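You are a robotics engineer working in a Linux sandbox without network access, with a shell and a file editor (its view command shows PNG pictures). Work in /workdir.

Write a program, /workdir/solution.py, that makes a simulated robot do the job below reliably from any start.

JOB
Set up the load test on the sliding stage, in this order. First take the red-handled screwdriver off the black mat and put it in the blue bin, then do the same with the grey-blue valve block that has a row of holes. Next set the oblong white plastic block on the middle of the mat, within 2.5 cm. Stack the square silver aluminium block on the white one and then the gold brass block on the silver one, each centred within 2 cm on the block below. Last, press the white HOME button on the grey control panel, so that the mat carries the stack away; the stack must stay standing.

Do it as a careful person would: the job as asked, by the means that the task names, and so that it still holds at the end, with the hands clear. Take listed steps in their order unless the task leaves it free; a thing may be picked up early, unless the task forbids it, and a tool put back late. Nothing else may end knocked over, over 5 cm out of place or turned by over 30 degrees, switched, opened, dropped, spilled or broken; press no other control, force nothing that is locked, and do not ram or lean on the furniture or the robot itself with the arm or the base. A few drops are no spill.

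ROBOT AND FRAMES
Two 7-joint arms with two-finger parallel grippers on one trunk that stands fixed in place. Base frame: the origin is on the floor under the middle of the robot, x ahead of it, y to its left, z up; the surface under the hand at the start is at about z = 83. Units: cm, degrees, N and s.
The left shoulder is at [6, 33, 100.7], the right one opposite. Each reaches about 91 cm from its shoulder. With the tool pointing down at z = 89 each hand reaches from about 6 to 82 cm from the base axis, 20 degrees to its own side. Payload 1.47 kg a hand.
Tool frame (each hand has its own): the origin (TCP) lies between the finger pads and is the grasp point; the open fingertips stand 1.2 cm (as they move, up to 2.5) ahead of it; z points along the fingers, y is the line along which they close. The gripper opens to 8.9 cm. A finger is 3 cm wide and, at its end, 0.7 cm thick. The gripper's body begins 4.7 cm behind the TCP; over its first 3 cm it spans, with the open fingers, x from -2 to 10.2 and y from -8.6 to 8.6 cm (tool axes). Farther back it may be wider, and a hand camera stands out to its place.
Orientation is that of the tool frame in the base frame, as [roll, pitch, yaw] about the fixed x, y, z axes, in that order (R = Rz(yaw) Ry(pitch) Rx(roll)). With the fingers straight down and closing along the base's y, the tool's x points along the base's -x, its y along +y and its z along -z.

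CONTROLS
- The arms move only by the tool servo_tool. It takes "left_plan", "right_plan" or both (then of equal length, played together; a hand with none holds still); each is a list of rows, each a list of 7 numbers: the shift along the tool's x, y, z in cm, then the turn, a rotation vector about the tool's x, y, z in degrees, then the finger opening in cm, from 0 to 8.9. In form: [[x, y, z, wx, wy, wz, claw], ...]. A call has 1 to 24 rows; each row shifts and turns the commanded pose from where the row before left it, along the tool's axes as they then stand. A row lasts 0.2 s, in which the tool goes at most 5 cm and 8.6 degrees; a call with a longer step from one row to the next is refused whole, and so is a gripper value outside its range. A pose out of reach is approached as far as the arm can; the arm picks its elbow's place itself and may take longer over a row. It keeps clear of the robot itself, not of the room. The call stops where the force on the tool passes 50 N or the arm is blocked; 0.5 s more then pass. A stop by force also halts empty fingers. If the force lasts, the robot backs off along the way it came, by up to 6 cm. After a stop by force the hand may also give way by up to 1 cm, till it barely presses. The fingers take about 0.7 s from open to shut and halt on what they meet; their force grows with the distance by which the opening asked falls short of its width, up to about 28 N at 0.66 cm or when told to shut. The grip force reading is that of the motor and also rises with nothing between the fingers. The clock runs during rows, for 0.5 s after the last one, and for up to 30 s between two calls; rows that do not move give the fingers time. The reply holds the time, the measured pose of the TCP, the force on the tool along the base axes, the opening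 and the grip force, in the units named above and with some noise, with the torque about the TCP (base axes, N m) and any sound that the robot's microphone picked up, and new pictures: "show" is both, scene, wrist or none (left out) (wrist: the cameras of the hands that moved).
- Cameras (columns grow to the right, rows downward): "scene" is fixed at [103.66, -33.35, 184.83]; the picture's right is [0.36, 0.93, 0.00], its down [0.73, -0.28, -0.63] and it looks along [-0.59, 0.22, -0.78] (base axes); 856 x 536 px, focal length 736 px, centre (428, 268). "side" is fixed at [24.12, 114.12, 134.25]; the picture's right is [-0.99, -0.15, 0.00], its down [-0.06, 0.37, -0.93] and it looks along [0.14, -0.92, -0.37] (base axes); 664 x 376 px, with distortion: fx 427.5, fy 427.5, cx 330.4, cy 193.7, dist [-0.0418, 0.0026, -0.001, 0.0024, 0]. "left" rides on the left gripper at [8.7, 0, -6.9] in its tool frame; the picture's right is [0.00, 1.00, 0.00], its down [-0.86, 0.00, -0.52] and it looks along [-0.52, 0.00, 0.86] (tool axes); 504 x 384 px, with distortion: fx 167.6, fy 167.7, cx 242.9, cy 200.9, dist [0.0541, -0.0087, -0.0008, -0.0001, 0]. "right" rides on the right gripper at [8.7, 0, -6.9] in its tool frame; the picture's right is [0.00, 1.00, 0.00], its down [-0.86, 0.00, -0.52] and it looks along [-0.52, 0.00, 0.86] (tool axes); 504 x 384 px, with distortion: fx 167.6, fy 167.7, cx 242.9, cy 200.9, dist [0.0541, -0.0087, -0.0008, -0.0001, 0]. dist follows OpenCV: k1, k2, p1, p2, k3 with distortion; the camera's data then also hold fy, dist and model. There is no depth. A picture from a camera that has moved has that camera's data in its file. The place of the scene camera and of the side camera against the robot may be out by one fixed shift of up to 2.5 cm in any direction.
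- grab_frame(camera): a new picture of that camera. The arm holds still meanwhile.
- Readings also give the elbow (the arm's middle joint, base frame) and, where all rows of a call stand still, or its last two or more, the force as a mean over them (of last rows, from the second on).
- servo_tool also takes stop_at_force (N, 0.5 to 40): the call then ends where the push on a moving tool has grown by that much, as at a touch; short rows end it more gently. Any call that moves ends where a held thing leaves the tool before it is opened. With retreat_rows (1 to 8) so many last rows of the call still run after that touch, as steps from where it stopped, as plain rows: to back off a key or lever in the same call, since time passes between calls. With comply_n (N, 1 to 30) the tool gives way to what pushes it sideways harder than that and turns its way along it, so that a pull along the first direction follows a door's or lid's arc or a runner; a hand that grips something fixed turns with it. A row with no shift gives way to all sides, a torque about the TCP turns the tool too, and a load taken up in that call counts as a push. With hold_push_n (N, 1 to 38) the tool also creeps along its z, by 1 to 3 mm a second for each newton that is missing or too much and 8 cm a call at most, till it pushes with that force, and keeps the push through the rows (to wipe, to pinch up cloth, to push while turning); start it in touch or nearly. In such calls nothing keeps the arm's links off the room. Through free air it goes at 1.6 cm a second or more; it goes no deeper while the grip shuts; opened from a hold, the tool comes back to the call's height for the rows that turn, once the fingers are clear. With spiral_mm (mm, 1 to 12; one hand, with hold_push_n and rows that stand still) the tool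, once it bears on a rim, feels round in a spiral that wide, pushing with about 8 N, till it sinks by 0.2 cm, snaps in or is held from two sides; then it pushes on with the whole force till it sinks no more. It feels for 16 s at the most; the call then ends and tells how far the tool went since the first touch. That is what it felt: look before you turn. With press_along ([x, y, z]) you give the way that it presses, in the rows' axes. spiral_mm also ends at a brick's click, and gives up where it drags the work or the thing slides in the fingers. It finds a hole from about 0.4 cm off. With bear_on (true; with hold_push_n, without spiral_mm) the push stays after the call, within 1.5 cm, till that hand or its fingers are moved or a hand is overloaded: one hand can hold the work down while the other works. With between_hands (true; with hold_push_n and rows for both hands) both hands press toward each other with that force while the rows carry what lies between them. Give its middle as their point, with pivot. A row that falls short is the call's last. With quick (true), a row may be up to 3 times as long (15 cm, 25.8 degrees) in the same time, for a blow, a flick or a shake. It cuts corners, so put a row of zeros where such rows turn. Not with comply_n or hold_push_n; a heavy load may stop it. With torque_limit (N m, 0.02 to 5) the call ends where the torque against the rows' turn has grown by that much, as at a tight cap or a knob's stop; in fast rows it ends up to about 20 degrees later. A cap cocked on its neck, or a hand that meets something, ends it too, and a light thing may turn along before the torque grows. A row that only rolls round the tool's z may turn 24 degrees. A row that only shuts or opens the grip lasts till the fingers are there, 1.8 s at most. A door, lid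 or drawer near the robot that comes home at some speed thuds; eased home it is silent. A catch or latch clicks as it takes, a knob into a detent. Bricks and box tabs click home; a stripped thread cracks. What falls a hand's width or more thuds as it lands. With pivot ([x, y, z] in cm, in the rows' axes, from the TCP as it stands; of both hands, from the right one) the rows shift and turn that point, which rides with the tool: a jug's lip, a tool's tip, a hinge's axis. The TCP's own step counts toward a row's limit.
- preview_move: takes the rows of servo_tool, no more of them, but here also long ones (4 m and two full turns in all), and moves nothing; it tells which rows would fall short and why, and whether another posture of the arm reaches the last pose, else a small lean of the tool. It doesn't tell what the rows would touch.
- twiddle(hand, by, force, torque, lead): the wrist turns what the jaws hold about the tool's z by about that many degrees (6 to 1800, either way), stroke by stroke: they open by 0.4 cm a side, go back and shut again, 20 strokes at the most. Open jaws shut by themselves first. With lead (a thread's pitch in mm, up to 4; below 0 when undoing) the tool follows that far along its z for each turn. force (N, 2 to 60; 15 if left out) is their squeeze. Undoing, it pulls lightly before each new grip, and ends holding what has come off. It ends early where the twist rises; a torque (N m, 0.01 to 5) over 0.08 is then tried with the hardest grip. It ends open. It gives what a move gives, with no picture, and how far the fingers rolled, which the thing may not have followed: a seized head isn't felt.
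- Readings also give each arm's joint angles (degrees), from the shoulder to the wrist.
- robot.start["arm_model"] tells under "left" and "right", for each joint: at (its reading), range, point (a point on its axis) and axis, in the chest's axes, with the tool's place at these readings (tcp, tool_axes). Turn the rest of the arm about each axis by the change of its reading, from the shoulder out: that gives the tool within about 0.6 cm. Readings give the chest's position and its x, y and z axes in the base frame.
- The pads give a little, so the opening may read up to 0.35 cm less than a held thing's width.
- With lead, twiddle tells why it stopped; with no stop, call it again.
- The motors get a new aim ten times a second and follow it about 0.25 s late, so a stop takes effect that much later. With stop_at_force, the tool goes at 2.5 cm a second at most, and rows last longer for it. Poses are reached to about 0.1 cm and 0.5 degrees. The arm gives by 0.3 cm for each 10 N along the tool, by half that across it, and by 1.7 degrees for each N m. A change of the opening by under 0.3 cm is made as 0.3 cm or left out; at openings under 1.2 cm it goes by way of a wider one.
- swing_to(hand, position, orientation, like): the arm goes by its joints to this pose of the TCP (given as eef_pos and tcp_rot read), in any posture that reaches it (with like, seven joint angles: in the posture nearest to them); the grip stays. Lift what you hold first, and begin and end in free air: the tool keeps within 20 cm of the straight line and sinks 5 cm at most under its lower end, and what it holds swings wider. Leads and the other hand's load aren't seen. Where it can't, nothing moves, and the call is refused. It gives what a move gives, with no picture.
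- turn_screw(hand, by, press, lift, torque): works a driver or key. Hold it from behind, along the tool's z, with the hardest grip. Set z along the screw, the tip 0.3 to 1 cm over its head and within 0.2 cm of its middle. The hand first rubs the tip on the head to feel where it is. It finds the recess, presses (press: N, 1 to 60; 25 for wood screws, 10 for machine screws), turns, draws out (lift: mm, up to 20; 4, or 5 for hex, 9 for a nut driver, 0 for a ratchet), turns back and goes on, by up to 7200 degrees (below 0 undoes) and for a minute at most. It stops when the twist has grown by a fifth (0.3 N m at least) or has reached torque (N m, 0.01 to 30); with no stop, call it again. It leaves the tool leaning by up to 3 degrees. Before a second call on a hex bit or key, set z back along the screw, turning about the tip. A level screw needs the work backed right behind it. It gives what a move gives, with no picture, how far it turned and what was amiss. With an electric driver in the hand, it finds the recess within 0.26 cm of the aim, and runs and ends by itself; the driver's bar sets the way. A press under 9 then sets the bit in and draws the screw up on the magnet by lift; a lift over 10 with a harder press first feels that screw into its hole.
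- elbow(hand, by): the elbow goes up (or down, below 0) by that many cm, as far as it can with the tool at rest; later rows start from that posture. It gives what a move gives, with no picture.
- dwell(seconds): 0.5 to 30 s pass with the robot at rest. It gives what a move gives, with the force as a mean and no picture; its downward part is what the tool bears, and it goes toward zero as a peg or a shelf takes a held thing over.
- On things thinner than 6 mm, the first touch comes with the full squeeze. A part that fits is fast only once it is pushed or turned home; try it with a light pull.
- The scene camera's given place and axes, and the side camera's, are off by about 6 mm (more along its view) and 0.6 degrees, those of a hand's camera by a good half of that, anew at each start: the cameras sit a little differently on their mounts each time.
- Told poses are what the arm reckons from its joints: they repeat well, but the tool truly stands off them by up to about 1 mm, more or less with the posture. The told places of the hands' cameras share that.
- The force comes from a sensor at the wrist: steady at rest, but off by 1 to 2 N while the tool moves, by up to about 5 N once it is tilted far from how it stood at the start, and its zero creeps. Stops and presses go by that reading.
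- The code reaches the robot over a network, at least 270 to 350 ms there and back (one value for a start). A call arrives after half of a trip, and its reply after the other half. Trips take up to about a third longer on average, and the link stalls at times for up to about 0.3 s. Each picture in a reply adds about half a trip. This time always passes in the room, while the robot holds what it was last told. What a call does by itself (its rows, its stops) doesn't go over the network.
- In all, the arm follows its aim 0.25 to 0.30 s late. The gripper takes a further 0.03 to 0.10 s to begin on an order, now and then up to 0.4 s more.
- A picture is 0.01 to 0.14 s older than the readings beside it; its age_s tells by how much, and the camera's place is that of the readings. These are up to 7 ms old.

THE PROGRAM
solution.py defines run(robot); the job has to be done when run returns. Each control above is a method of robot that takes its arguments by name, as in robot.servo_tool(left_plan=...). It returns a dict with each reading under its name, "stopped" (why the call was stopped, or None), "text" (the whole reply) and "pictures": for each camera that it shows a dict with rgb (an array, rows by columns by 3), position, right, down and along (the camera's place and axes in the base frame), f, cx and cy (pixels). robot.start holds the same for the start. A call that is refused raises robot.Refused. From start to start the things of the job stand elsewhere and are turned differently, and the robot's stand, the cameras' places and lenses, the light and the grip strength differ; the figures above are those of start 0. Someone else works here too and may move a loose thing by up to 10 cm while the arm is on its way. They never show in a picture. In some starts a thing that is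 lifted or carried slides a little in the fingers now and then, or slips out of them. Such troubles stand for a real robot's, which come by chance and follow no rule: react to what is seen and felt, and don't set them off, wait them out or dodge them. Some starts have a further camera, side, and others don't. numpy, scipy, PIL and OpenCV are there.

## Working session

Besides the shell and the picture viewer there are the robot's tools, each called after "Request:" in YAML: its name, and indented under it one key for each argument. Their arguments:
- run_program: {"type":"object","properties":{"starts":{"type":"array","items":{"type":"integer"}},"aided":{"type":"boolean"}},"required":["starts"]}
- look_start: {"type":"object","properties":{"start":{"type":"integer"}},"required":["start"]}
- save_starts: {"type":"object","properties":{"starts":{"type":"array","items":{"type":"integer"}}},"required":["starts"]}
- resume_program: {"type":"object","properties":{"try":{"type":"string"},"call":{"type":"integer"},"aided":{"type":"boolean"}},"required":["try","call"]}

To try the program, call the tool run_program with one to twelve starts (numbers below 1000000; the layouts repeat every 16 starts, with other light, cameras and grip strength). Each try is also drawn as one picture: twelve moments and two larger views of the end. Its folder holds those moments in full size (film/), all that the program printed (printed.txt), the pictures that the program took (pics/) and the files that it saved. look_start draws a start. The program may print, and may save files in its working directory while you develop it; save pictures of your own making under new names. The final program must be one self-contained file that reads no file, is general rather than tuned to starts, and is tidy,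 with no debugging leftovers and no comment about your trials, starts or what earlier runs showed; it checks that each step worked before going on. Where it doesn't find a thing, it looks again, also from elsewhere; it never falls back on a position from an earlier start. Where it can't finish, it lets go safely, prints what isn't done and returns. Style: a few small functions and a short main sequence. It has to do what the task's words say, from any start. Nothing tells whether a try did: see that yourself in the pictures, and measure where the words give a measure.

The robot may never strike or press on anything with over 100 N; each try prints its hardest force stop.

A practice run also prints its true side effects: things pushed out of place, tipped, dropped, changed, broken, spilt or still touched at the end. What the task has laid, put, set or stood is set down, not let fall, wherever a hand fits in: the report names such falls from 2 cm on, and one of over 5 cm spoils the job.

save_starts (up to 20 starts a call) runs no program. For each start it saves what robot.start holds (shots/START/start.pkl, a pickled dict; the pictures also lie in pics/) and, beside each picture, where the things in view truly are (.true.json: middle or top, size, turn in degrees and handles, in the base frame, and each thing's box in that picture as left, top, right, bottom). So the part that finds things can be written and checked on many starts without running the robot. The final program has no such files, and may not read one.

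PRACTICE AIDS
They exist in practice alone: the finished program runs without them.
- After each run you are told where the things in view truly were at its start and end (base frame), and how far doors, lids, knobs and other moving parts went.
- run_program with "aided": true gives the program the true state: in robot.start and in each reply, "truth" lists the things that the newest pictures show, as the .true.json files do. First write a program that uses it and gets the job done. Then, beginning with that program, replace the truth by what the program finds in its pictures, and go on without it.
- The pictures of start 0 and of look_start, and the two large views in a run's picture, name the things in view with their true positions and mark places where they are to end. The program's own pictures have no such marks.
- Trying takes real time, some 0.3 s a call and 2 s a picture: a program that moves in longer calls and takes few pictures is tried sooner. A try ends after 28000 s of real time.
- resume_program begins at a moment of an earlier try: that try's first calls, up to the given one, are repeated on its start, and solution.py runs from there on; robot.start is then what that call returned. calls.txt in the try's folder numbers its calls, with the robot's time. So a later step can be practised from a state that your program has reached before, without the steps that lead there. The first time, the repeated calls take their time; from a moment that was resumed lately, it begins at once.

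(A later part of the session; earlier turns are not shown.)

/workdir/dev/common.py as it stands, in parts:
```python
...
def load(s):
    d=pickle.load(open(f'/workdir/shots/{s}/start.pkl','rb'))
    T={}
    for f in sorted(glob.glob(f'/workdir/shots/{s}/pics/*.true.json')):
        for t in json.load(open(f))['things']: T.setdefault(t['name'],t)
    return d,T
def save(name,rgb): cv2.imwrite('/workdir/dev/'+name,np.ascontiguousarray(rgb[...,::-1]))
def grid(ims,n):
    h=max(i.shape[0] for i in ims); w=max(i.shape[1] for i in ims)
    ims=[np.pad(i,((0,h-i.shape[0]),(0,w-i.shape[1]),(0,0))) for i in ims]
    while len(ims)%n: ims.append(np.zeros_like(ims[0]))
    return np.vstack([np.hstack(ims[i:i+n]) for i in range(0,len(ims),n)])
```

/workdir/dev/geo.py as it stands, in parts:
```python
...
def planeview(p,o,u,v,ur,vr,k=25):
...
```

```bash
cd /workdir/dev; ls; cat p1_geometry.py; cat mk.sh
```

```text
cal.py
col.py
common.py
data.py
explore_lib.py
fk.py
geo.py
mk.sh
p1_geometry.py
p2_vision.py
sc0.png
sc1.png
sc2.png
sc3.png
sd.png
sol.py
t1.py
vis0.py
w0.png
z.png
z2.png
"""Set up the load test on the sliding stage: clear the mat, stack three blocks on it, press HOME.

Things are found by fitting boxes of their size to the edges in the hand cameras' pictures. Grips and
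set-down moves are picked from many candidates by how well the hand clears its surroundings.
A pose of a hand is [x, y, z, heading, pitch]: the hand camera looks toward the heading, and the fingers
lean that way by the pitch. Units are cm and degrees.
"""
from collections import namedtuple
from itertools import product

import cv2
import numpy as np
from scipy.spatial import cKDTree
from scipy.spatial.transform import Rotation

BENCH, BIN_FLOOR, BUTTON_TOP, MAT_TOP = 83.0, 83.3, 90.0, 91.5
OPEN = 8.9
CELL = 0.25
SHAFT = (9.6, 0.6, 0.6)
SIZES = {"mat": (30, 26, 1), "bin": (22, 15, 7.5), "screwdriver": (10.4, 2.4, 2.2), "valve": (7.6, 2.8, 4),
         "white": (6, 4, 4), "silver": (5, 5, 4), "brass": (4, 4, 3.5)}
COLOURS = {
    "mat": lambda L, a, b: (L < 50) & (np.hypot(a, b) < 10),
    "bin": lambda L, a, b: (b < -10) & (a > 0),
    "screwdriver": lambda L, a, b: (a > 16) & (a > 0.9 * b),
    "valve": lambda L, a, b: (b < 0) & (a < 1) & (L > 35),
    "white": lambda L, a, b: (L > 45) & (np.hypot(a, b) < 24),
    "silver": lambda L, a, b: (L > 12) & (np.hypot(a, b) < 16),
    "brass": lambda L, a, b: (b > 12) & (a < 0.4 * b),
}
# The panel's caps by their place from HOME, with their colours.
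BUTTONS = {
    (0, 0): lambda L, a, b: (L > 65) & (np.hypot(a, b) < 20),
    (0, -4.5): lambda L, a, b: (a < -15) & (b > 0),
    (5, 4.5): lambda L, a, b: b < -14,
    (5, 9): lambda L, a, b: (b > 35) & (a < 0.25 * b),
    (0, 9): lambda L, a, b: (L < 45) & (np.hypot(a, b) < 12),
}


class Unfinished(Exception):
    """The job cannot be carried on."""


# ---------------------------------------------------------------- geometry

def turn(axis, degrees):
    return Rotation.from_rotvec(np.multiply.outer(degrees, np.eye(3)[axis]), degrees=True).as_matrix()


def tool_axes(poses):
    return turn(2, poses[..., 3]) @ turn(1, 180 - poses[..., 4])


class Box(namedtuple("Box", "centre axes size")):
    @classmethod
    def upright(cls, centre, size, yaw=0.0):
        return cls(np.array(centre, float), turn(2, yaw), np.array(size, float))

    @classmethod
    def spanning(cls, *spans):
        return cls.upright(np.mean(spans, axis=1), np.ptp(spans, axis=1))

    @property
    def yaw(self):
        return np.degrees(np.arctan2(self.axes[1, 0], self.axes[0, 0]))

    @property
    def foot(self):
        return self.centre[2] - self.size[2] / 2

    @property
    def top(self):
        return self.centre[2] + self.size[2] / 2

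    def carried(self, origin, axes):
        """This box, given in the frame of origin and axes, in the base frame."""
        return Box(origin + axes @ self.centre, axes @ self.axes, self.size)

    def part(self, *spans):
        return Box.spanning(*spans).carried(self.centre, self.axes)

    def at(self, fractions):
        return self.centre + (fractions * self.size) @ self.axes.T

    def surface(self, spacing=1.2):
        grid = np.array(list(product(*(np.linspace(-0.5, 0.5, int(s / spacing) + 2) for s in self.size))))
        return self.at(grid[(abs(grid) == 0.5).any(1)])

    def distance(self, points):
        beyond = abs((points - self.centre) @ self.axes) - self.size / 2
        return np.linalg.norm(np.maximum(beyond, 0), axis=-1) + np.minimum(beyond.max(-1), 0)

    def hides(self, eye, points, margin=0.15):
        start, ray = (eye - self.centre) @ self.axes, (points - eye) @ self.axes + 1e-9
        a, b = ((side * (self.size / 2 + margin) - start) / ray for side in (-1, 1))
        return np.minimum(a, b).max(-1).clip(0) < np.maximum(a, b).min(-1).clip(None, 0.97)


def apart(a, b):
    return np.linalg.norm((a.centre - b.centre)[:2])


def fingertip(gap):
    """How far the fingertips stand ahead of the TCP; they swing on 5.5 cm links."""
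    return np.sqrt(5.5 ** 2 - (gap / 2 - 0.9) ** 2) - 3.0


def hand_parts(gap):
    """Fingers, links and body of the hand, in the tool frame."""
    tip = fingertip(gap)
    parts = [Box.spanning((-2.5, 3.0), (-5.3, 5.3), (-5.6, -4.6)), Box.spanning((-3.4, 4.1), (-5.6, 5.6), (-15, -5.6))]
    for side, (out, ahead, behind) in product((-1, 1), ((0.8, 0, 1.8), (1.3, 1.8, 4.2), (2.8, 4.2, 5.8), (4.5, 5.8, 8.5))):
        parts.append(Box.spanning((-1.5, 1.5), (side * gap / 2, side * (gap / 2 + out)), (tip - behind, tip - ahead)))
    return parts


def hand_points(gap):
    """Points all over the hand with its camera and wrist, in the tool frame."""
    rest = [Box.spanning((7.6, 11), (-2.2, 2.2), (-10.5, -6.5)), Box.spanning((-5.8, -3.4), (-2, 2), (-12, -7.7)),
            Box.spanning((-4.5, 4.5), (-4.5, 4.5), (-29, -15))]
    return np.vstack([part.surface(1.6 + 0.15 * abs(part.centre[2])) for part in hand_parts(gap) + rest])


#!/bin/bash
cd /workdir/dev; cat p[0-9]_*.py > sol.py
```

```bash
cd /workdir/dev; cat p2_vision.py; cat t1.py; cat common.py geo.py
```

```text
# ---------------------------------------------------------------- vision

FACE_PAIRS = np.array([[np.roll([0, a, 0], k), np.roll([0, 0, b], k)] for k in range(3) for a in (-1, 1) for b in (-1, 1)])
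EDGES = FACE_PAIRS.sum(1)[:, None] / 2 + np.cross(*FACE_PAIRS.swapaxes(0, 1))[:, None] * np.linspace(-0.42, 0.42, 10)[:, None]
TOP_FACE = np.array(list(product(np.linspace(-0.35, 0.35, 6), np.linspace(-0.3, 0.3, 4), [0.5])))


def read(image, pixels):
    rows = pixels.reshape(-1, pixels.shape[-2], 2).astype(np.float32)
    return cv2.remap(image, rows, None, cv2.INTER_LINEAR).reshape(pixels.shape[:-1] + image.shape[2:])


def edge_strength(tensor, direction):
    """Log ratio of the colour change across a direction in the picture to the change along it."""
    x, y = np.moveaxis(direction / (np.linalg.norm(direction, axis=-1, keepdims=True) + 1e-9), -1, 0)
    xx, xy, yy = np.moveaxis(tensor, -1, 0)
    along = x * x * xx + 2 * x * y * xy + y * y * yy
    return 0.5 * np.log((xx + yy - along + 1) / (along + 1))


class View:
    """A hand camera's picture, with where it was taken from."""

    def __init__(self, picture, tcp, tool, gap, camera_shift, held=()):
        self.picture, self.tcp, self.tool, self.gap = picture, tcp, tool, gap
        self.eye = picture["position"] + tool @ camera_shift
        self.hand = [part.carried(tcp, tool) for part in hand_parts(gap)]
        self.held = [part.carried(tcp, tool) for part in held]
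        self.lab = cv2.cvtColor(picture["rgb"].astype(np.float32) / 255, cv2.COLOR_RGB2Lab)
        dy, dx = np.gradient(cv2.GaussianBlur(self.lab, (0, 0), 0.9), axis=(0, 1))
        self.tensor = np.dstack([(dx * dx).sum(2), (dx * dy).sum(2), (dy * dy).sum(2)])

    def pixels(self, points):
        p = self.picture
        x, y, depth = ((points - self.eye) @ p[axis] for axis in ("right", "down", "along"))
        x, y = (np.clip(v / np.maximum(depth, 1e-3), -1.9, 1.9) for v in (x, y))
        k1, k2, p1, p2, k3 = p["dist"]
        r = x * x + y * y
        gain = 1 + r * (k1 + r * (k2 + r * k3))
        return np.stack([p["cx"] + p["f"] * (x * gain + 2 * p1 * x * y + p2 * (r + 2 * x * x)),
                         p["cy"] + p["fy"] * (y * gain + 2 * p2 * x * y + p1 * (r + 2 * y * y))], -1)

    def weight(self, points, occluders):
        """How well each point shows: 0 if it is hidden or out of the picture, less when it is far."""
        pixels = self.pixels(points)
        seen = ((pixels > 3) & (pixels < np.array(self.lab.shape[1::-1]) - 4)).all(-1)
        for box in [*self.hand, *self.held, *occluders]:
            seen[seen] = ~box.hides(self.eye, points[seen])
        return seen * np.minimum(1, 30 / np.linalg.norm(points - self.eye, axis=-1)) ** 2

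    def edges(self, lines):
        pixels = self.pixels(lines)
        return edge_strength(read(self.tensor, pixels), np.gradient(pixels, axis=-2))

    def coloured(self, points, colour):
        return colour(*np.moveaxis(read(self.lab, self.pixels(points)), -1, 0))


def climb(score, span, steps=7, rounds=4):
    """The three offsets within about +-span that score best, by ever finer grids."""
    grid = np.array(list(product(np.linspace(-1, 1, steps), repeat=3))) * span
    best = np.zeros(3)
    for level in range(rounds):
        trials = best + grid * 0.35 ** level
        best = trials[np.argmax(score(trials))]
    return best


def camera_shift(views):
    """How far a hand camera sits off its told place, from where the open fingers show."""
    y = views[0].gap / 2 + 0.15
    outline = np.array([(-1.5, y, -2), (-1.5, y, 1.2), (1.5, y, 1.2), (1.5, y + 0.6, 1.2), (1.5, y + 0.6, -0.2)])
    lines = np.linspace(outline[:-1], outline[1:], 8, axis=1)[:, 1:-1]
    lines = np.concatenate([lines, lines * (1, -1, 1)])
    return climb(lambda shifts: sum(view.edges(view.tcp + (lines - shifts[:, None, None]) @ view.tool.T).mean((1, 2))
                                    for view in views), 1.2, steps=13)


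def outline_score(views, box, occluders, centres, axes):
    """Mean edge strength along those edges of the box that show, for each trial centre and axes."""
    lines = centres[:, None, None] + np.einsum("nij,ekj->neki", axes, EDGES * box.size)
    lengths = np.linalg.norm((EDGES[:, 0] - EDGES[:, -1]) * box.size, axis=1)
    total, weights = np.zeros(len(centres)), 0.2 * lengths.sum()
    for view in views:
        facing = (FACE_PAIRS @ ((view.eye - box.centre) @ box.axes) > abs(FACE_PAIRS) @ box.size / 2).any(1)
        weight = view.weight(box.at(EDGES), occluders) * (facing * lengths)[:, None] / EDGES.shape[1]
        shown = weight.any(1)
        if shown.any():
            total += (view.edges(lines[:, shown]) * weight[shown]).sum((1, 2))
            weights += weight.sum()
    return total / weights


def fit(views, box, occluders, axis=2, span=(0.7, 0.7, 5)):
    """Slide and turn the box about one of its axes till it matches the views; gives its score and the box."""
    def moved(steps):
        return box.centre + steps[:, :2] @ np.delete(box.axes, axis, 1).T, box.axes @ turn(axis, steps[:, 2])

    centres, axes = moved(climb(lambda steps: outline_score(views, box, occluders, *moved(steps)), span)[None])
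    best = Box(centres[0], axes[0], box.size)
    return outline_score(views, best, occluders, centres, axes)[0], best


def colour_share(views, points, colour, occluders):
    weights = [view.weight(points, occluders) for view in views]
    hits = [weight * view.coloured(points, colour) for view, weight in zip(views, weights)]
    return np.sum(hits, axis=0) / (np.sum(weights, axis=0) + 0.01)


def ground(area, height):
    (x0, x1), (y0, y1) = area
    return np.stack(np.meshgrid(np.arange(x0, x1, CELL), np.arange(y0, y1, CELL), [height]), -1)[:, :, 0]


def correlate(layer, figure, yaw):
    """The mean of a ground map over a figure of points turned by yaw, for every place of the figure."""
    cells = np.round(figure @ turn(2, yaw)[:2, :2].T / CELL).astype(int)
    radius = abs(cells).max()
    kernel = np.zeros((2 * radius + 1, 2 * radius + 1), np.float32)
    np.add.at(kernel, tuple((cells + radius).T[::-1]), 1 / len(cells))
    return cv2.filter2D(layer.astype(np.float32), -1, kernel, borderType=cv2.BORDER_CONSTANT)


def peaks(scores, grid, yaws, count):
    best = scores.max(0)
    for _ in range(count):
        cell = np.unravel_index(best.argmax(), best.shape)
        yield best[cell], grid[cell], yaws[scores[:, cell[0], cell[1]].argmax()]
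        best[np.linalg.norm(grid - grid[cell], axis=-1) < 2] = -np.inf


def sightings(views, name, size, level, area, occluders, count=4):
    """Scored boxes of this size, standing at this level, where the views show one of the thing's colour."""
    grid = ground(area, level + size[2])
    yaws = np.arange(0, 180, 3 if size[0] > 15 else 7.5)
    runs = np.zeros((len(yaws), *grid.shape[:2]), np.float32)
    weights = np.full(grid.shape[:2], 0.4)
    for view in views:
        pixels, weight = view.pixels(grid), view.weight(grid, occluders)
        seen = weight > 0
        tensor, (dy, dx) = read(view.tensor, pixels)[seen], (d[seen] for d in np.gradient(pixels, axis=(0, 1)))
        for run, angle in zip(runs, np.radians(yaws)):
            run[seen] += weight[seen] * edge_strength(tensor, dx * np.cos(angle) + dy * np.sin(angle))
        weights += weight
    colour = colour_share(views, grid, COLOURS[name], occluders)
    sides = np.array(list(product(np.linspace(-0.45, 0.45, 30), (-0.5, 0.5))))
    scores = np.array([(correlate(along / weights, sides * size[:2], yaw) +
                        correlate(across / weights, sides[:, ::-1] * size[:2], yaw)) *
                       correlate(colour, (TOP_FACE * size)[:, :2], yaw)
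                       for yaw, along, across in zip(yaws, runs, np.roll(runs, len(yaws) // 2, 0))])
    for _, place, yaw in peaks(scores, grid, yaws, count):
        score, box = fit(views, Box.upright(place - (0, 0, size[2] / 2), size, yaw), occluders)
        face = box.at(TOP_FACE)
        shown = sum(view.weight(face, occluders) for view in views) > 0
        share = colour_share(views, face, COLOURS[name], occluders).sum() / max(shown.sum(), 1)
        yield score * min(1, share / 0.6), name, box


def find_panel(views, area):
    """A box centred on the HOME button's top, turned as the panel is; None if the buttons don't show."""
    grid, yaws = ground(area, BUTTON_TOP), np.arange(0, 360, 2)
    cap = np.array([p for p in product(np.arange(-1, 1.1, CELL), repeat=2) if np.hypot(*p) < 1.05])
    layers = {place: colour_share(views, grid, colour, []) for place, colour in BUTTONS.items()}
    scores = np.array([sum(correlate(layer, cap + place, yaw) for place, layer in layers.items()) for yaw in yaws])
    score, place, yaw = next(peaks(scores, grid, yaws, 1))
    return score, Box.upright(place, (2, 2, 0), yaw)


import pickle,os,time,sys
from common import *
from sol import *
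np.set_printoptions(precision=2,suppress=True,linewidth=170)
NAMES={'mat':'black mat','bin':'parts bin','screwdriver':'screwdriver','valve':'valve block','white':'nylon test block','silver':'aluminium test block','brass':'brass test block'}
def toolR(rot): return Rotation.from_euler('xyz',rot,degrees=True).as_matrix()
def tbox(n,T):
    t=T[NAMES[n]]
    if n=='mat': return Box.upright(np.array(t['top'])-[0,0,.5],SIZES[n],t['yaw'])
    b=Box.upright(t['centre'],SIZES[n],t['yaw']+(90 if n=='bin' else 0))
    if n=='screwdriver': b=b._replace(centre=b.centre-4.8*b.axes[:,0])
    return b
def mkviews(raw):
    out=[]
    for h in('left','right'):
        R=[r for r in raw if r['hand']==h]
        if not R: continue
        mk=lambda sh:[View(r['pic'],np.array(r['pos']),toolR(r['rot']),r['gap'],sh) for r in R]
        out+=mk(camera_shift(mk(np.zeros(3))))
    return out
def err(n,b,t):
    p=90 if n in('silver','brass') else 180
    return np.r_[(b.centre-t.centre)[:2],(b.yaw-t.yaw+p/2)%p-p/2]
if __name__=='__main__':
  for s in [2,3,5,7]:
    T=load(s)[1]; raw=pickle.load(open(f'/workdir/runs/005_start{s}/views.pkl','rb'))[:9]
    V=mkviews(raw); mat=tbox('mat',T)
    t0=time.time(); q,b=find_panel(V,((15,55),(-60,-15))); print(s,'panel',q,b.centre-T['home button']['centre'],b.yaw,time.time()-t0)
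    for n in NAMES:
        t0=time.time()
        lvl={'mat':90.5,'screwdriver':91.5,'valve':91.5}.get(n,83)
        S=sorted(sightings(V,n,SIZES[n],lvl,((15,90),(-45,70)),[] if n=='mat' else [mat]),key=lambda x:-x[0])
        print('  ',n,' | '.join(f'{q:.2f} {err(n,b,tbox(n,T))}' for q,_,b in S),round(time.time()-t0,1))
import pickle, json, glob, numpy as np, cv2
def load(s):
    d=pickle.load(open(f'/workdir/shots/{s}/start.pkl','rb'))
    T={}
    for f in sorted(glob.glob(f'/workdir/shots/{s}/pics/*.true.json')):
        for t in json.load(open(f))['things']: T.setdefault(t['name'],t)
    return d,T
def save(name,rgb): cv2.imwrite('/workdir/dev/'+name,np.ascontiguousarray(rgb[...,::-1]))
def grid(ims,n):
    h=max(i.shape[0] for i in ims); w=max(i.shape[1] for i in ims)
    ims=[np.pad(i,((0,h-i.shape[0]),(0,w-i.shape[1]),(0,0))) for i in ims]
    while len(ims)%n: ims.append(np.zeros_like(ims[0]))
    return np.vstack([np.hstack(ims[i:i+n]) for i in range(0,len(ims),n)])
import pickle,numpy as np,cv2
from common import *
from scipy.spatial.transform import Rotation as Rot
def project(p,P):
    d=np.asarray(P,float)-p['position']
    z=d@p['along']; x=d@p['right']/z; y=d@p['down']/z
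    if 'dist' in p:
        k1,k2,p1,p2,k3=p['dist']; r2=x*x+y*y; g=1+k1*r2+k2*r2**2+k3*r2**3
        x,y=x*g+2*p1*x*y+p2*(r2+2*x*x), y*g+p1*(r2+2*y*y)+2*p2*x*y
    return np.stack([p['cx']+p['f']*x,p['cy']+p.get('fy',p['f'])*y],-1)
def planeview(p,o,u,v,ur,vr,k=25):
    U,V=np.meshgrid(np.arange(ur[0],ur[1],1/k),np.arange(vr[0],vr[1],1/k))
    m=project(p,o+U[...,None]*u+V[...,None]*v).astype(np.float32)
    im=cv2.remap(p['rgb'],m[...,0],m[...,1],cv2.INTER_CUBIC)
    im=(255*(im/255.)**0.6).astype(np.uint8)
    for a in range(ur[0],ur[1],2):
        cv2.line(im,(int((a-ur[0])*k),0),(int((a-ur[0])*k),im.shape[0]),(0,255,0) if a else (255,0,0),1); cv2.putText(im,str(a),(int((a-ur[0])*k)+2,12),0,.45,(255,0,0))
    for a in range(vr[0],vr[1],2):
        cv2.line(im,(0,int((a-vr[0])*k)),(im.shape[1],int((a-vr[0])*k)),(0,255,0) if a else (255,0,0),1); cv2.putText(im,str(a),(2,int((a-vr[0])*k)-2),0,.45,(255,0,0))
    return im
```

```bash
cd /workdir/dev; cat > m1.py <<'E'
from t1 import *
from geo import *
ims=[]
for s in [2,3]:
    T=load(s)[1]; raw=pickle.load(open(f'/workdir/runs/005_start{s}/views.pkl','rb'))[:9]
    print(T['black mat'], [ (r['tag'],np.round(r['pos'])) for r in raw])
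    o=np.array(T['black mat']['top'])
    for i in (2,6):
        ims.append(planeview(raw[i]['pic'],o,np.array([1,0,0]),np.array([0,-1,0]),(-20,20),(-24,24),k=12))
save('z.png',grid(ims,4))
E
python m1.py; cat explore_lib.py
```

```text
{'name': 'black mat', 'top': [69.5, 26.2, 91.5], 'size': [30.0, 26.0], 'yaw': -90.0, 'box': [158, 231, 300, 303]} [('r1', array([ 38., -20., 114.])), ('r2', array([ 32., -42., 112.])), ('l0', array([ 40.,  35., 114.])), ('l1', array([ 36.,   5., 108.])), ('l2', array([ 42., -12., 108.])), ('l3', array([ 55.,  -2., 102.])), ('l4', array([ 44.,  18., 100.])), ('l5', array([ 61.,  26., 112.])), ('l6', array([ 42.,   5., 110.]))]
{'name': 'black mat', 'top': [64.5, 26.2, 91.5], 'size': [30.0, 26.0], 'yaw': -90.0, 'box': [211, 205, 342, 280]} [('r1', array([ 38., -20., 114.])), ('r2', array([ 32., -42., 112.])), ('l0', array([ 40.,  35., 114.])), ('l1', array([ 36.,   5., 108.])), ('l2', array([ 42., -12., 108.])), ('l3', array([ 50.,  -2., 102.])), ('l4', array([ 38.,  18., 100.])), ('l5', array([ 56.,  26., 112.])), ('l6', array([ 42.,   5., 110.]))]
import pickle, time
import numpy as np
from scipy.spatial.transform import Rotation as Rot

def down(yaw=0, pitch=0):
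    return Rot.from_euler('z', yaw, degrees=True) * Rot.from_euler('y', 180 - pitch, degrees=True)

class Rig:
    def __init__(s, robot):
        s.robot = robot; s.last = robot.start; s.grip = {'left': 8.9, 'right': 8.9}; s.log = []
    def pose(s, h):
        return np.array(s.last[h + '_eef_pos']), Rot.from_euler('xyz', s.last[h + '_tcp_rot'], degrees=True)
    def rows(s, h, way, step=4.5, turn=8):
        p, r = s.pose(h); rows = []
        for q, t in way:
            q = np.array(q, float); w = (r.inv() * t).as_rotvec(degrees=True)
            n = int(max(1, np.ceil(np.linalg.norm(q - p) / step), np.ceil(np.linalg.norm(w) / turn)))
            for i in range(n):
                rows.append([*r.inv().apply((q - p) / n), *(w / n), s.grip[h]])
                r = r * Rot.from_rotvec(w / n, degrees=True)
            p = q
        return [[float(v) for v in row] for row in rows]
    def go(s, h, way, show='none', step=4.5, **kw):
        rows = s.rows(h, way, step)
        for i in range(0, len(rows), 24):
            s.last = s.robot.servo_tool(**{h + '_plan': rows[i:i + 24]}, show=show if i + 24 >= len(rows) else 'none', **kw)
            if s.last['stopped']: print('STOP', s.last['stopped']); break
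        s.log.append(s.last)
        return s.last
    def grab(s, c):
        r = s.robot.grab_frame(camera=c); s.log.append(r); return r
    def dump(s):
        pickle.dump([dict(s.robot.start)] + [dict(x) for x in s.log], open('log.pkl', 'wb'))
```

View /workdir/dev/z.png

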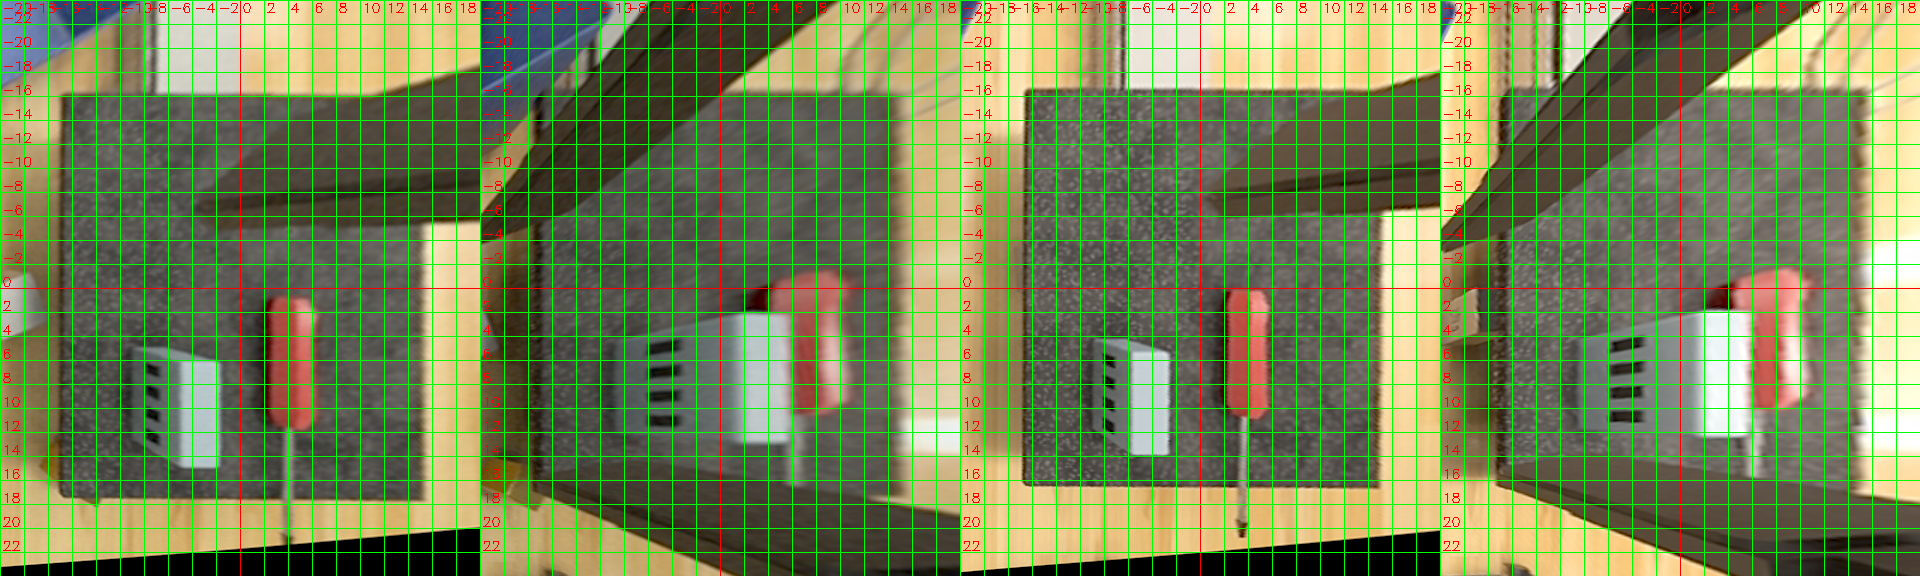

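```bash
cd /workdir/dev; sed -i 's/"mat": (30, 26, 1)/"mat": (34, 30, 1)/' p1_geometry.py; ./mk.sh; python t1.py; python - <<'E'
from common import *
for s in range(16):
    T=load(s)[1]
    m=np.array(T['black mat']['top'][:2]) if 'black mat' in T else np.zeros(2)
    out=[f"{s:2d} mat {m}"]
    for n in ['parts bin','nylon test block','aluminium test block','brass test block']:
        if n in T:
            c=np.array(T[n]['centre'][:2]); r=c-m
            out.append(f"{n[:5]} ({c[0]:.0f},{c[1]:.0f}) rel({r[0]:.1f},{r[1]:.1f}) y{T[n]['yaw']:.0f}")
    print(' | '.join(out))
E
```

```text
2 panel 4.0184646 [0.   0.25 0.4 ] 0.0 1.7801299095153809
   mat 0.93 [ 0.26 -0.08 -0.51] | 0.74 [ 0.1  -1.14  0.32] | 0.60 [-2.28 -1.7  89.72] | 0.33 [ -2.29   1.61 -90.  ] 4.1
   bin 1.02 [ 0.23 -0.2   0.29] | 0.91 [-0.73 -0.75  0.6 ] | 0.85 [0.99 0.33 0.8 ] | 0.65 [-2.43 -1.85  0.46] 4.3
   screwdriver 0.82 [-0.14 -0.02 -1.62] | 0.74 [-0.12  0.93 -0.93] | 0.57 [-0.73 -0.81 -2.6 ] | 0.57 [-1.86 -0.1  -0.25] 3.1
   valve 1.20 [-0.04 -0.2  -0.51] | 0.86 [-0.08 -1.14 -0.95] | 0.80 [ 0.01  0.74 -0.68] | 0.12 [ 2.35 -2.59 88.92] 2.9
   white 1.20 [-0.14 -0.17  0.53] | 0.59 [ 6.26 18.64  8.65] | 0.43 [-22.55 -38.53 -11.39] | 0.41 [-22.26  30.69 -10.65] 3.4
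   silver 0.91 [-0.12 -0.28  0.47] | 0.60 [ -7.09 -20.12  -9.77] | 0.32 [ -6.98 -65.02 -19.93] | 0.28 [  8.69 -33.52 -21.75] 3.5
   brass 0.86 [-14.19  -2.02  40.62] | 0.83 [-13.81  -3.99  39.87] | 0.77 [-0.15 -0.29  2.6 ] | 0.40 [ 14.18 -37.33  -2.67] 3.7
3 panel 4.494562 [0.  0.  0.4] 0.0 1.9439489841461182
   mat 1.35 [0.17 0.12 0.07] | 0.85 [-2.35 -1.83 89.62] | 0.79 [ 2.31  1.61 89.42] | 0.54 [-2.36  1.48 89.12] 4.2
   bin 1.51 [-0.02 -0.02  0.28] | 1.14 [0.33 0.78 0.35] | 0.94 [-0.6  -1.14  0.61] | 0.94 [ 1.66 -0.92  0.45] 4.3
   screwdriver 0.98 [0.08 0.21 0.58] | 0.81 [ 0.08  0.94 -0.38] | 0.69 [ 0.06 -1.41  1.1 ] | 0.52 [-1.49 -0.18  8.21] 3.1
   valve 1.52 [ 0.09 -0.08 -0.28] | 1.00 [ 0.13  0.74 -0.15] | 0.91 [ 0.05 -1.14 -1.28] | 0.14 [-2.95  2.31 87.78] 2.9
   white 1.42 [-0.06 -0.02  0.33] | 0.57 [15.14  2.46 46.88] | 0.33 [-16.41 -25.03 -48.07] | 0.25 [ 23.4   73.26 -45.63] 3.6
   silver 0.75 [-12.26 -39.59  38.58] | 0.43 [  2.55 -37.28  -3.17] | 0.39 [-14.79 -68.26  -3.61] | 0.30 [-35.98 -67.52  -4.69] 3.5
   brass 1.19 [-0.01 -0.05 -0.04] | 1.04 [ 9.37 -3.64 10.94] | 0.93 [ 8.03 -5.07 11.7 ] | 0.49 [ 21.22 -17.74 -28.62] 3.6
5 panel 4.342594 [0.   0.25 0.4 ] 0.0 1.9886894226074219
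   mat 1.12 [0.19 0.16 0.  ] | 0.87 [ 0.16 -1.3   0.  ] | 0.74 [-2.25 -1.71 89.55] | 0.37 [-2.3   1.6  89.25] 4.4
   bin 1.18 [ 0.14 -0.49 -1.93] | 1.12 [ 0.09 -1.29 -2.08] | 0.77 [-1.29 -0.54 -4.16] | 0.47 [-4.9  -0.37  0.93] 4.5
   screwdriver 0.94 [-0.2  -0.06 -0.13] | 0.82 [-0.18  0.94 -0.65] | 0.78 [-0.21 -0.99  0.41] | 0.53 [ -0.86  -0.43 -14.92] 3.1
   valve 1.23 [ 0.   -0.18 -0.32] | 0.86 [-0.04 -1.14 -0.7 ] | 0.85 [ 0.05  0.74 -0.35] | 0.15 [-3.01 -2.52 89.65] 2.9
   white 1.17 [-0.04 -0.17 -0.5 ] | 0.64 [ 4.04 19.63 29.91] | 0.50 [ 27.61 -10.25 -50.2 ] | 0.38 [ -3.92 -38.3   36.43] 3.5
   silver 1.10 [-0.04 -0.21 -0.12] | 0.50 [ -2.9  -19.62 -31.07] | 0.39 [  7.13 -58.93   7.78] | 0.31 [ 23.17 -29.06   4.58] 3.5
   brass 1.07 [-0.09 -0.25  0.36] | 0.85 [-16.42  -8.21 -37.42] | 0.74 [-17.98  -6.96 -36.3 ] | 0.42 [  8.27 -23.8   -0.64] 3.5
7 panel 4.44481 [0.  0.  0.4] 0.0 1.9859697818756104
   mat 1.14 [ 0.06  0.28 -0.14] | 1.03 [ 2.18 -1.67 89.42] | 0.74 [-2.41 -1.62 89.69] | 0.38 [-2.4   1.66 89.72] 4.2
   bin 1.58 [-0.15 -0.26  0.28] | 1.34 [-0.99 -0.36 -0.16] | 1.24 [ 0.89 -0.21 -0.31] | 1.07 [-4.4  -0.77  0.24] 4.3
   screwdriver 0.96 [-0.4   0.28 -0.48] | 0.82 [-0.28  1.19 -0.09] | 0.75 [-0.39 -0.69  0.03] | 0.60 [-1.82 -0.01 -0.75] 2.8
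   valve 1.39 [-0.02 -0.02 -0.07] | 0.85 [0.   0.99 0.07] | 0.84 [-0.08 -1.14 -0.97] | 0.18 [ 9.46 26.45 -0.07] 2.6
   white 1.40 [-0.05 -0.03  1.12] | 0.65 [ 16.41  12.19 -31.76] | 0.61 [  7.11  33.97 -14.94] | 0.41 [ 14.99  12.39 -32.64] 3.1
   silver 0.92 [-0.06 -0.1   0.77] | 0.42 [ -8.72 -53.84 -18.36] | 0.38 [-23.92 -41.02 -20.55] | 0.37 [  7.79 -21.79 -17.54] 3.0
   brass 0.95 [-0.06 -0.02 -0.39] | 0.48 [ 24.79 -18.26  36.7 ] | 0.47 [ 40.35 -21.86  -3.86] | 0.31 [25.46 -8.27 30.37] 3.3
 0 mat [64.5 21.2] | parts (29,51) rel(-35.5,29.7) y14 | nylon (53,-1) rel(-11.9,-22.2) y-61 | alumi (35,15) rel(-29.6,-6.1) y56 | brass (40,0) rel(-24.5,-21.1) y115
 1 mat [69.5 26.2] | parts (37,50) rel(-32.1,24.3) y105 | nylon (50,7) rel(-19.6,-18.9) y169 | alumi (29,4) rel(-40.2,-22.2) y-89 | brass (33,16) rel(-36.4,-10.7) y-35
 2 mat [69.5 26.2] | parts (50,52) rel(-20.0,26.1) y121 | nylon (47,5) rel(-22.7,-21.2) y101 | alumi (53,24) rel(-16.1,-1.7) y-158 | brass (61,8) rel(-8.7,-18.4) y61
 3 mat [64.5 26.2] | parts (34,50) rel(-30.8,24.2) y63 | nylon (43,-12) rel(-21.8,-38.2) y46 | alumi (56,28) rel(-8.9,1.3) y-86 | brass (34,-8) rel(-30.5,-33.9) y35
 4 mat [64.5 26.2] | parts (43,50) rel(-21.1,23.5) y-20 | nylon (23,-12) rel(-41.6,-38.6) y-87 | alumi (32,-2) rel(-33.0,-28.3) y-23 | brass (29,8) rel(-35.2,-18.6) y-68
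 5 mat [64.5 21.2] | parts (49,39) rel(-15.9,17.9) y1 | nylon (30,-4) rel(-34.1,-25.6) y143 | alumi (34,15) rel(-30.5,-6.0) y-7 | brass (48,3) rel(-17.0,-18.1) y89
 6 mat [64.5 26.2] | parts (41,46) rel(-23.5,20.3) y9 | nylon (28,-5) rel(-36.6,-31.6) y59 | alumi (31,7) rel(-33.3,-18.8) y-59 | brass (44,-4) rel(-20.7,-30.2) y156
 7 mat [64.5 26.2] | parts (43,41) rel(-21.2,15.2) y-84 | nylon (42,-22) rel(-22.4,-47.9) y-56 | alumi (50,13) rel(-14.8,-13.4) y-160 | brass (30,-7) rel(-34.1,-33.5) y-121
 8 mat [64.5 26.2] | parts (45,28) rel(-19.7,1.6) y-108 | nylon (25,-15) rel(-39.6,-41.6) y50 | alumi (49,5) rel(-15.5,-21.0) y-59 | brass (36,-18) rel(-28.4,-43.8) y-121
 9 mat [69.5 31.2] | parts (50,39) rel(-19.6,8.0) y172 | nylon (28,-8) rel(-41.3,-38.7) y67 | alumi (49,2) rel(-20.9,-29.5) y86 | brass (58,11) rel(-11.6,-20.6) y-20
10 mat [69.5 21.2] | parts (35,34) rel(-34.1,12.6) y-152 | nylon (32,2) rel(-37.6,-18.7) y-161 | alumi (32,13) rel(-37.8,-8.1) y-73 | brass (54,0) rel(-15.0,-20.7) y-67
11 mat [69.5 26.2] | parts (38,52) rel(-31.9,26.0) y-77 | nylon (52,-19) rel(-17.8,-45.0) y-26 | alumi (42,8) rel(-27.3,-18.4) y-61 | brass (56,3) rel(-13.4,-22.9) y81
12 mat [69.5 21.2] | parts (51,42) rel(-18.4,21.1) y-136 | nylon (52,-29) rel(-17.5,-49.8) y12 | alumi (47,-9) rel(-22.7,-30.0) y-146 | brass (43,12) rel(-26.4,-9.1) y76
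13 mat [64.5 31.2] | parts (30,47) rel(-34.5,16.0) y-37 | nylon (31,-15) rel(-33.6,-46.4) y-90 | alumi (38,3) rel(-26.8,-28.6) y64 | brass (66,10) rel(1.3,-21.6) y-72
14 mat [64.5 26.2] | parts (30,44) rel(-35.0,18.3) y-178 | nylon (44,-15) rel(-20.7,-41.0) y2 | alumi (31,21) rel(-33.5,-5.2) y-124 | brass (54,1) rel(-10.8,-25.0) y-127
15 mat [64.5 26.2] | parts (31,44) rel(-33.7,17.9) y24 | nylon (32,1) rel(-32.9,-25.2) y-64 | alumi (48,12) rel(-16.3,-13.9) y108 | brass (42,-1) rel(-22.6,-26.8) y34
```

```bash
cd /workdir/dev; python - <<'E'
from common import *
np.set_printoptions(precision=2,suppress=True,linewidth=170)
d,T=load(3)
m=d['arm_model']['left']
print(type(m), m.keys() if isinstance(m,dict) else len(m))
print(m)
print({tuple(np.round(load(s)[0]['chest position'],1)) for s in range(32)})
print([k for k in d])
save('z.png',grid([load(3)[0]['pictures']['scene']['rgb'],load(0)[0]['pictures']['side']['rgb']],2))
E
cat fk.py
```

```text
<class 'dict'> dict_keys(['at', 'range', 'point', 'axis', 'slides', 'tcp', 'tool_axes'])
{'at': [73.65, -27.09, -29.21, 97.01, -13.4, 106.6, -136.7], 'range': [[-175.0, 175.0], [-116.0, 118.0], [-175.0, 175.0], [-3.0, 181.0], [-175.0, 175.0], [-95.0, 178.0], [-175.0, 175.0]], 'point': [[6.0, 33.0, 0.0], [6.0, 33.0, 0.0], [2.24, 45.8, 26.09], [5.85, 42.61, 28.17], [29.4, 22.89, 45.19], [29.4, 22.89, 45.19], [34.94, 17.67, 35.49]], 'axis': [[0.0, 0.0, -1.0], [0.9596, 0.2814, 0.0], [0.1282, -0.437, -0.8903], [0.7153, 0.6625, -0.2222], [-0.6975, 0.6572, -0.2858], [0.6858, 0.7278, -0.0001], [-0.0001, 0.0002, 1.0]], 'slides': [False, False, False, False, False, False, False], 'tcp': [34.94, 17.67, 20.51], 'tool_axes': [[-1.0, 0.0, -0.0001], [0.0, 1.0, -0.0002], [0.0001, -0.0002, -1.0]]}
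{(np.float64(0.0), np.float64(0.0), np.float64(100.7))}
['stopped', 'text', 'time_s', 'left_eef_pos', 'left_tcp_rot', 'left_wrist_force', 'left_moment', 'left_finger_gap', 'left_finger_force', 'left_joint angles', 'left_elbow', 'right_eef_pos', 'right_tcp_rot', 'right_wrist_force', 'right_moment', 'right_finger_gap', 'right_finger_force', 'right_joint angles', 'right_elbow', 'chest position', 'chest axes', 'pictures', 'arm_model']
import pickle,numpy as np
from scipy.spatial.transform import Rotation as Rot
from common import load
M=load(0)[0]['arm_model']
def fk(h,q):
    m=M[h]; R=np.eye(3); t=np.zeros(3); pts=[]
    for i in range(7):
        p=R@np.array(m['point'][i])+t; a=R@np.array(m['axis'][i]); pts.append(p+[0,0,100.7])
        Q=Rot.from_rotvec(a/np.linalg.norm(a)*np.radians(q[i]-m['at'][i])).as_matrix()
        R=Q@R; t=Q@(t-p)+p
    return np.array(pts),R@np.array(m['tcp'])+t+[0,0,100.7],R@np.array(m['tool_axes']).T
```

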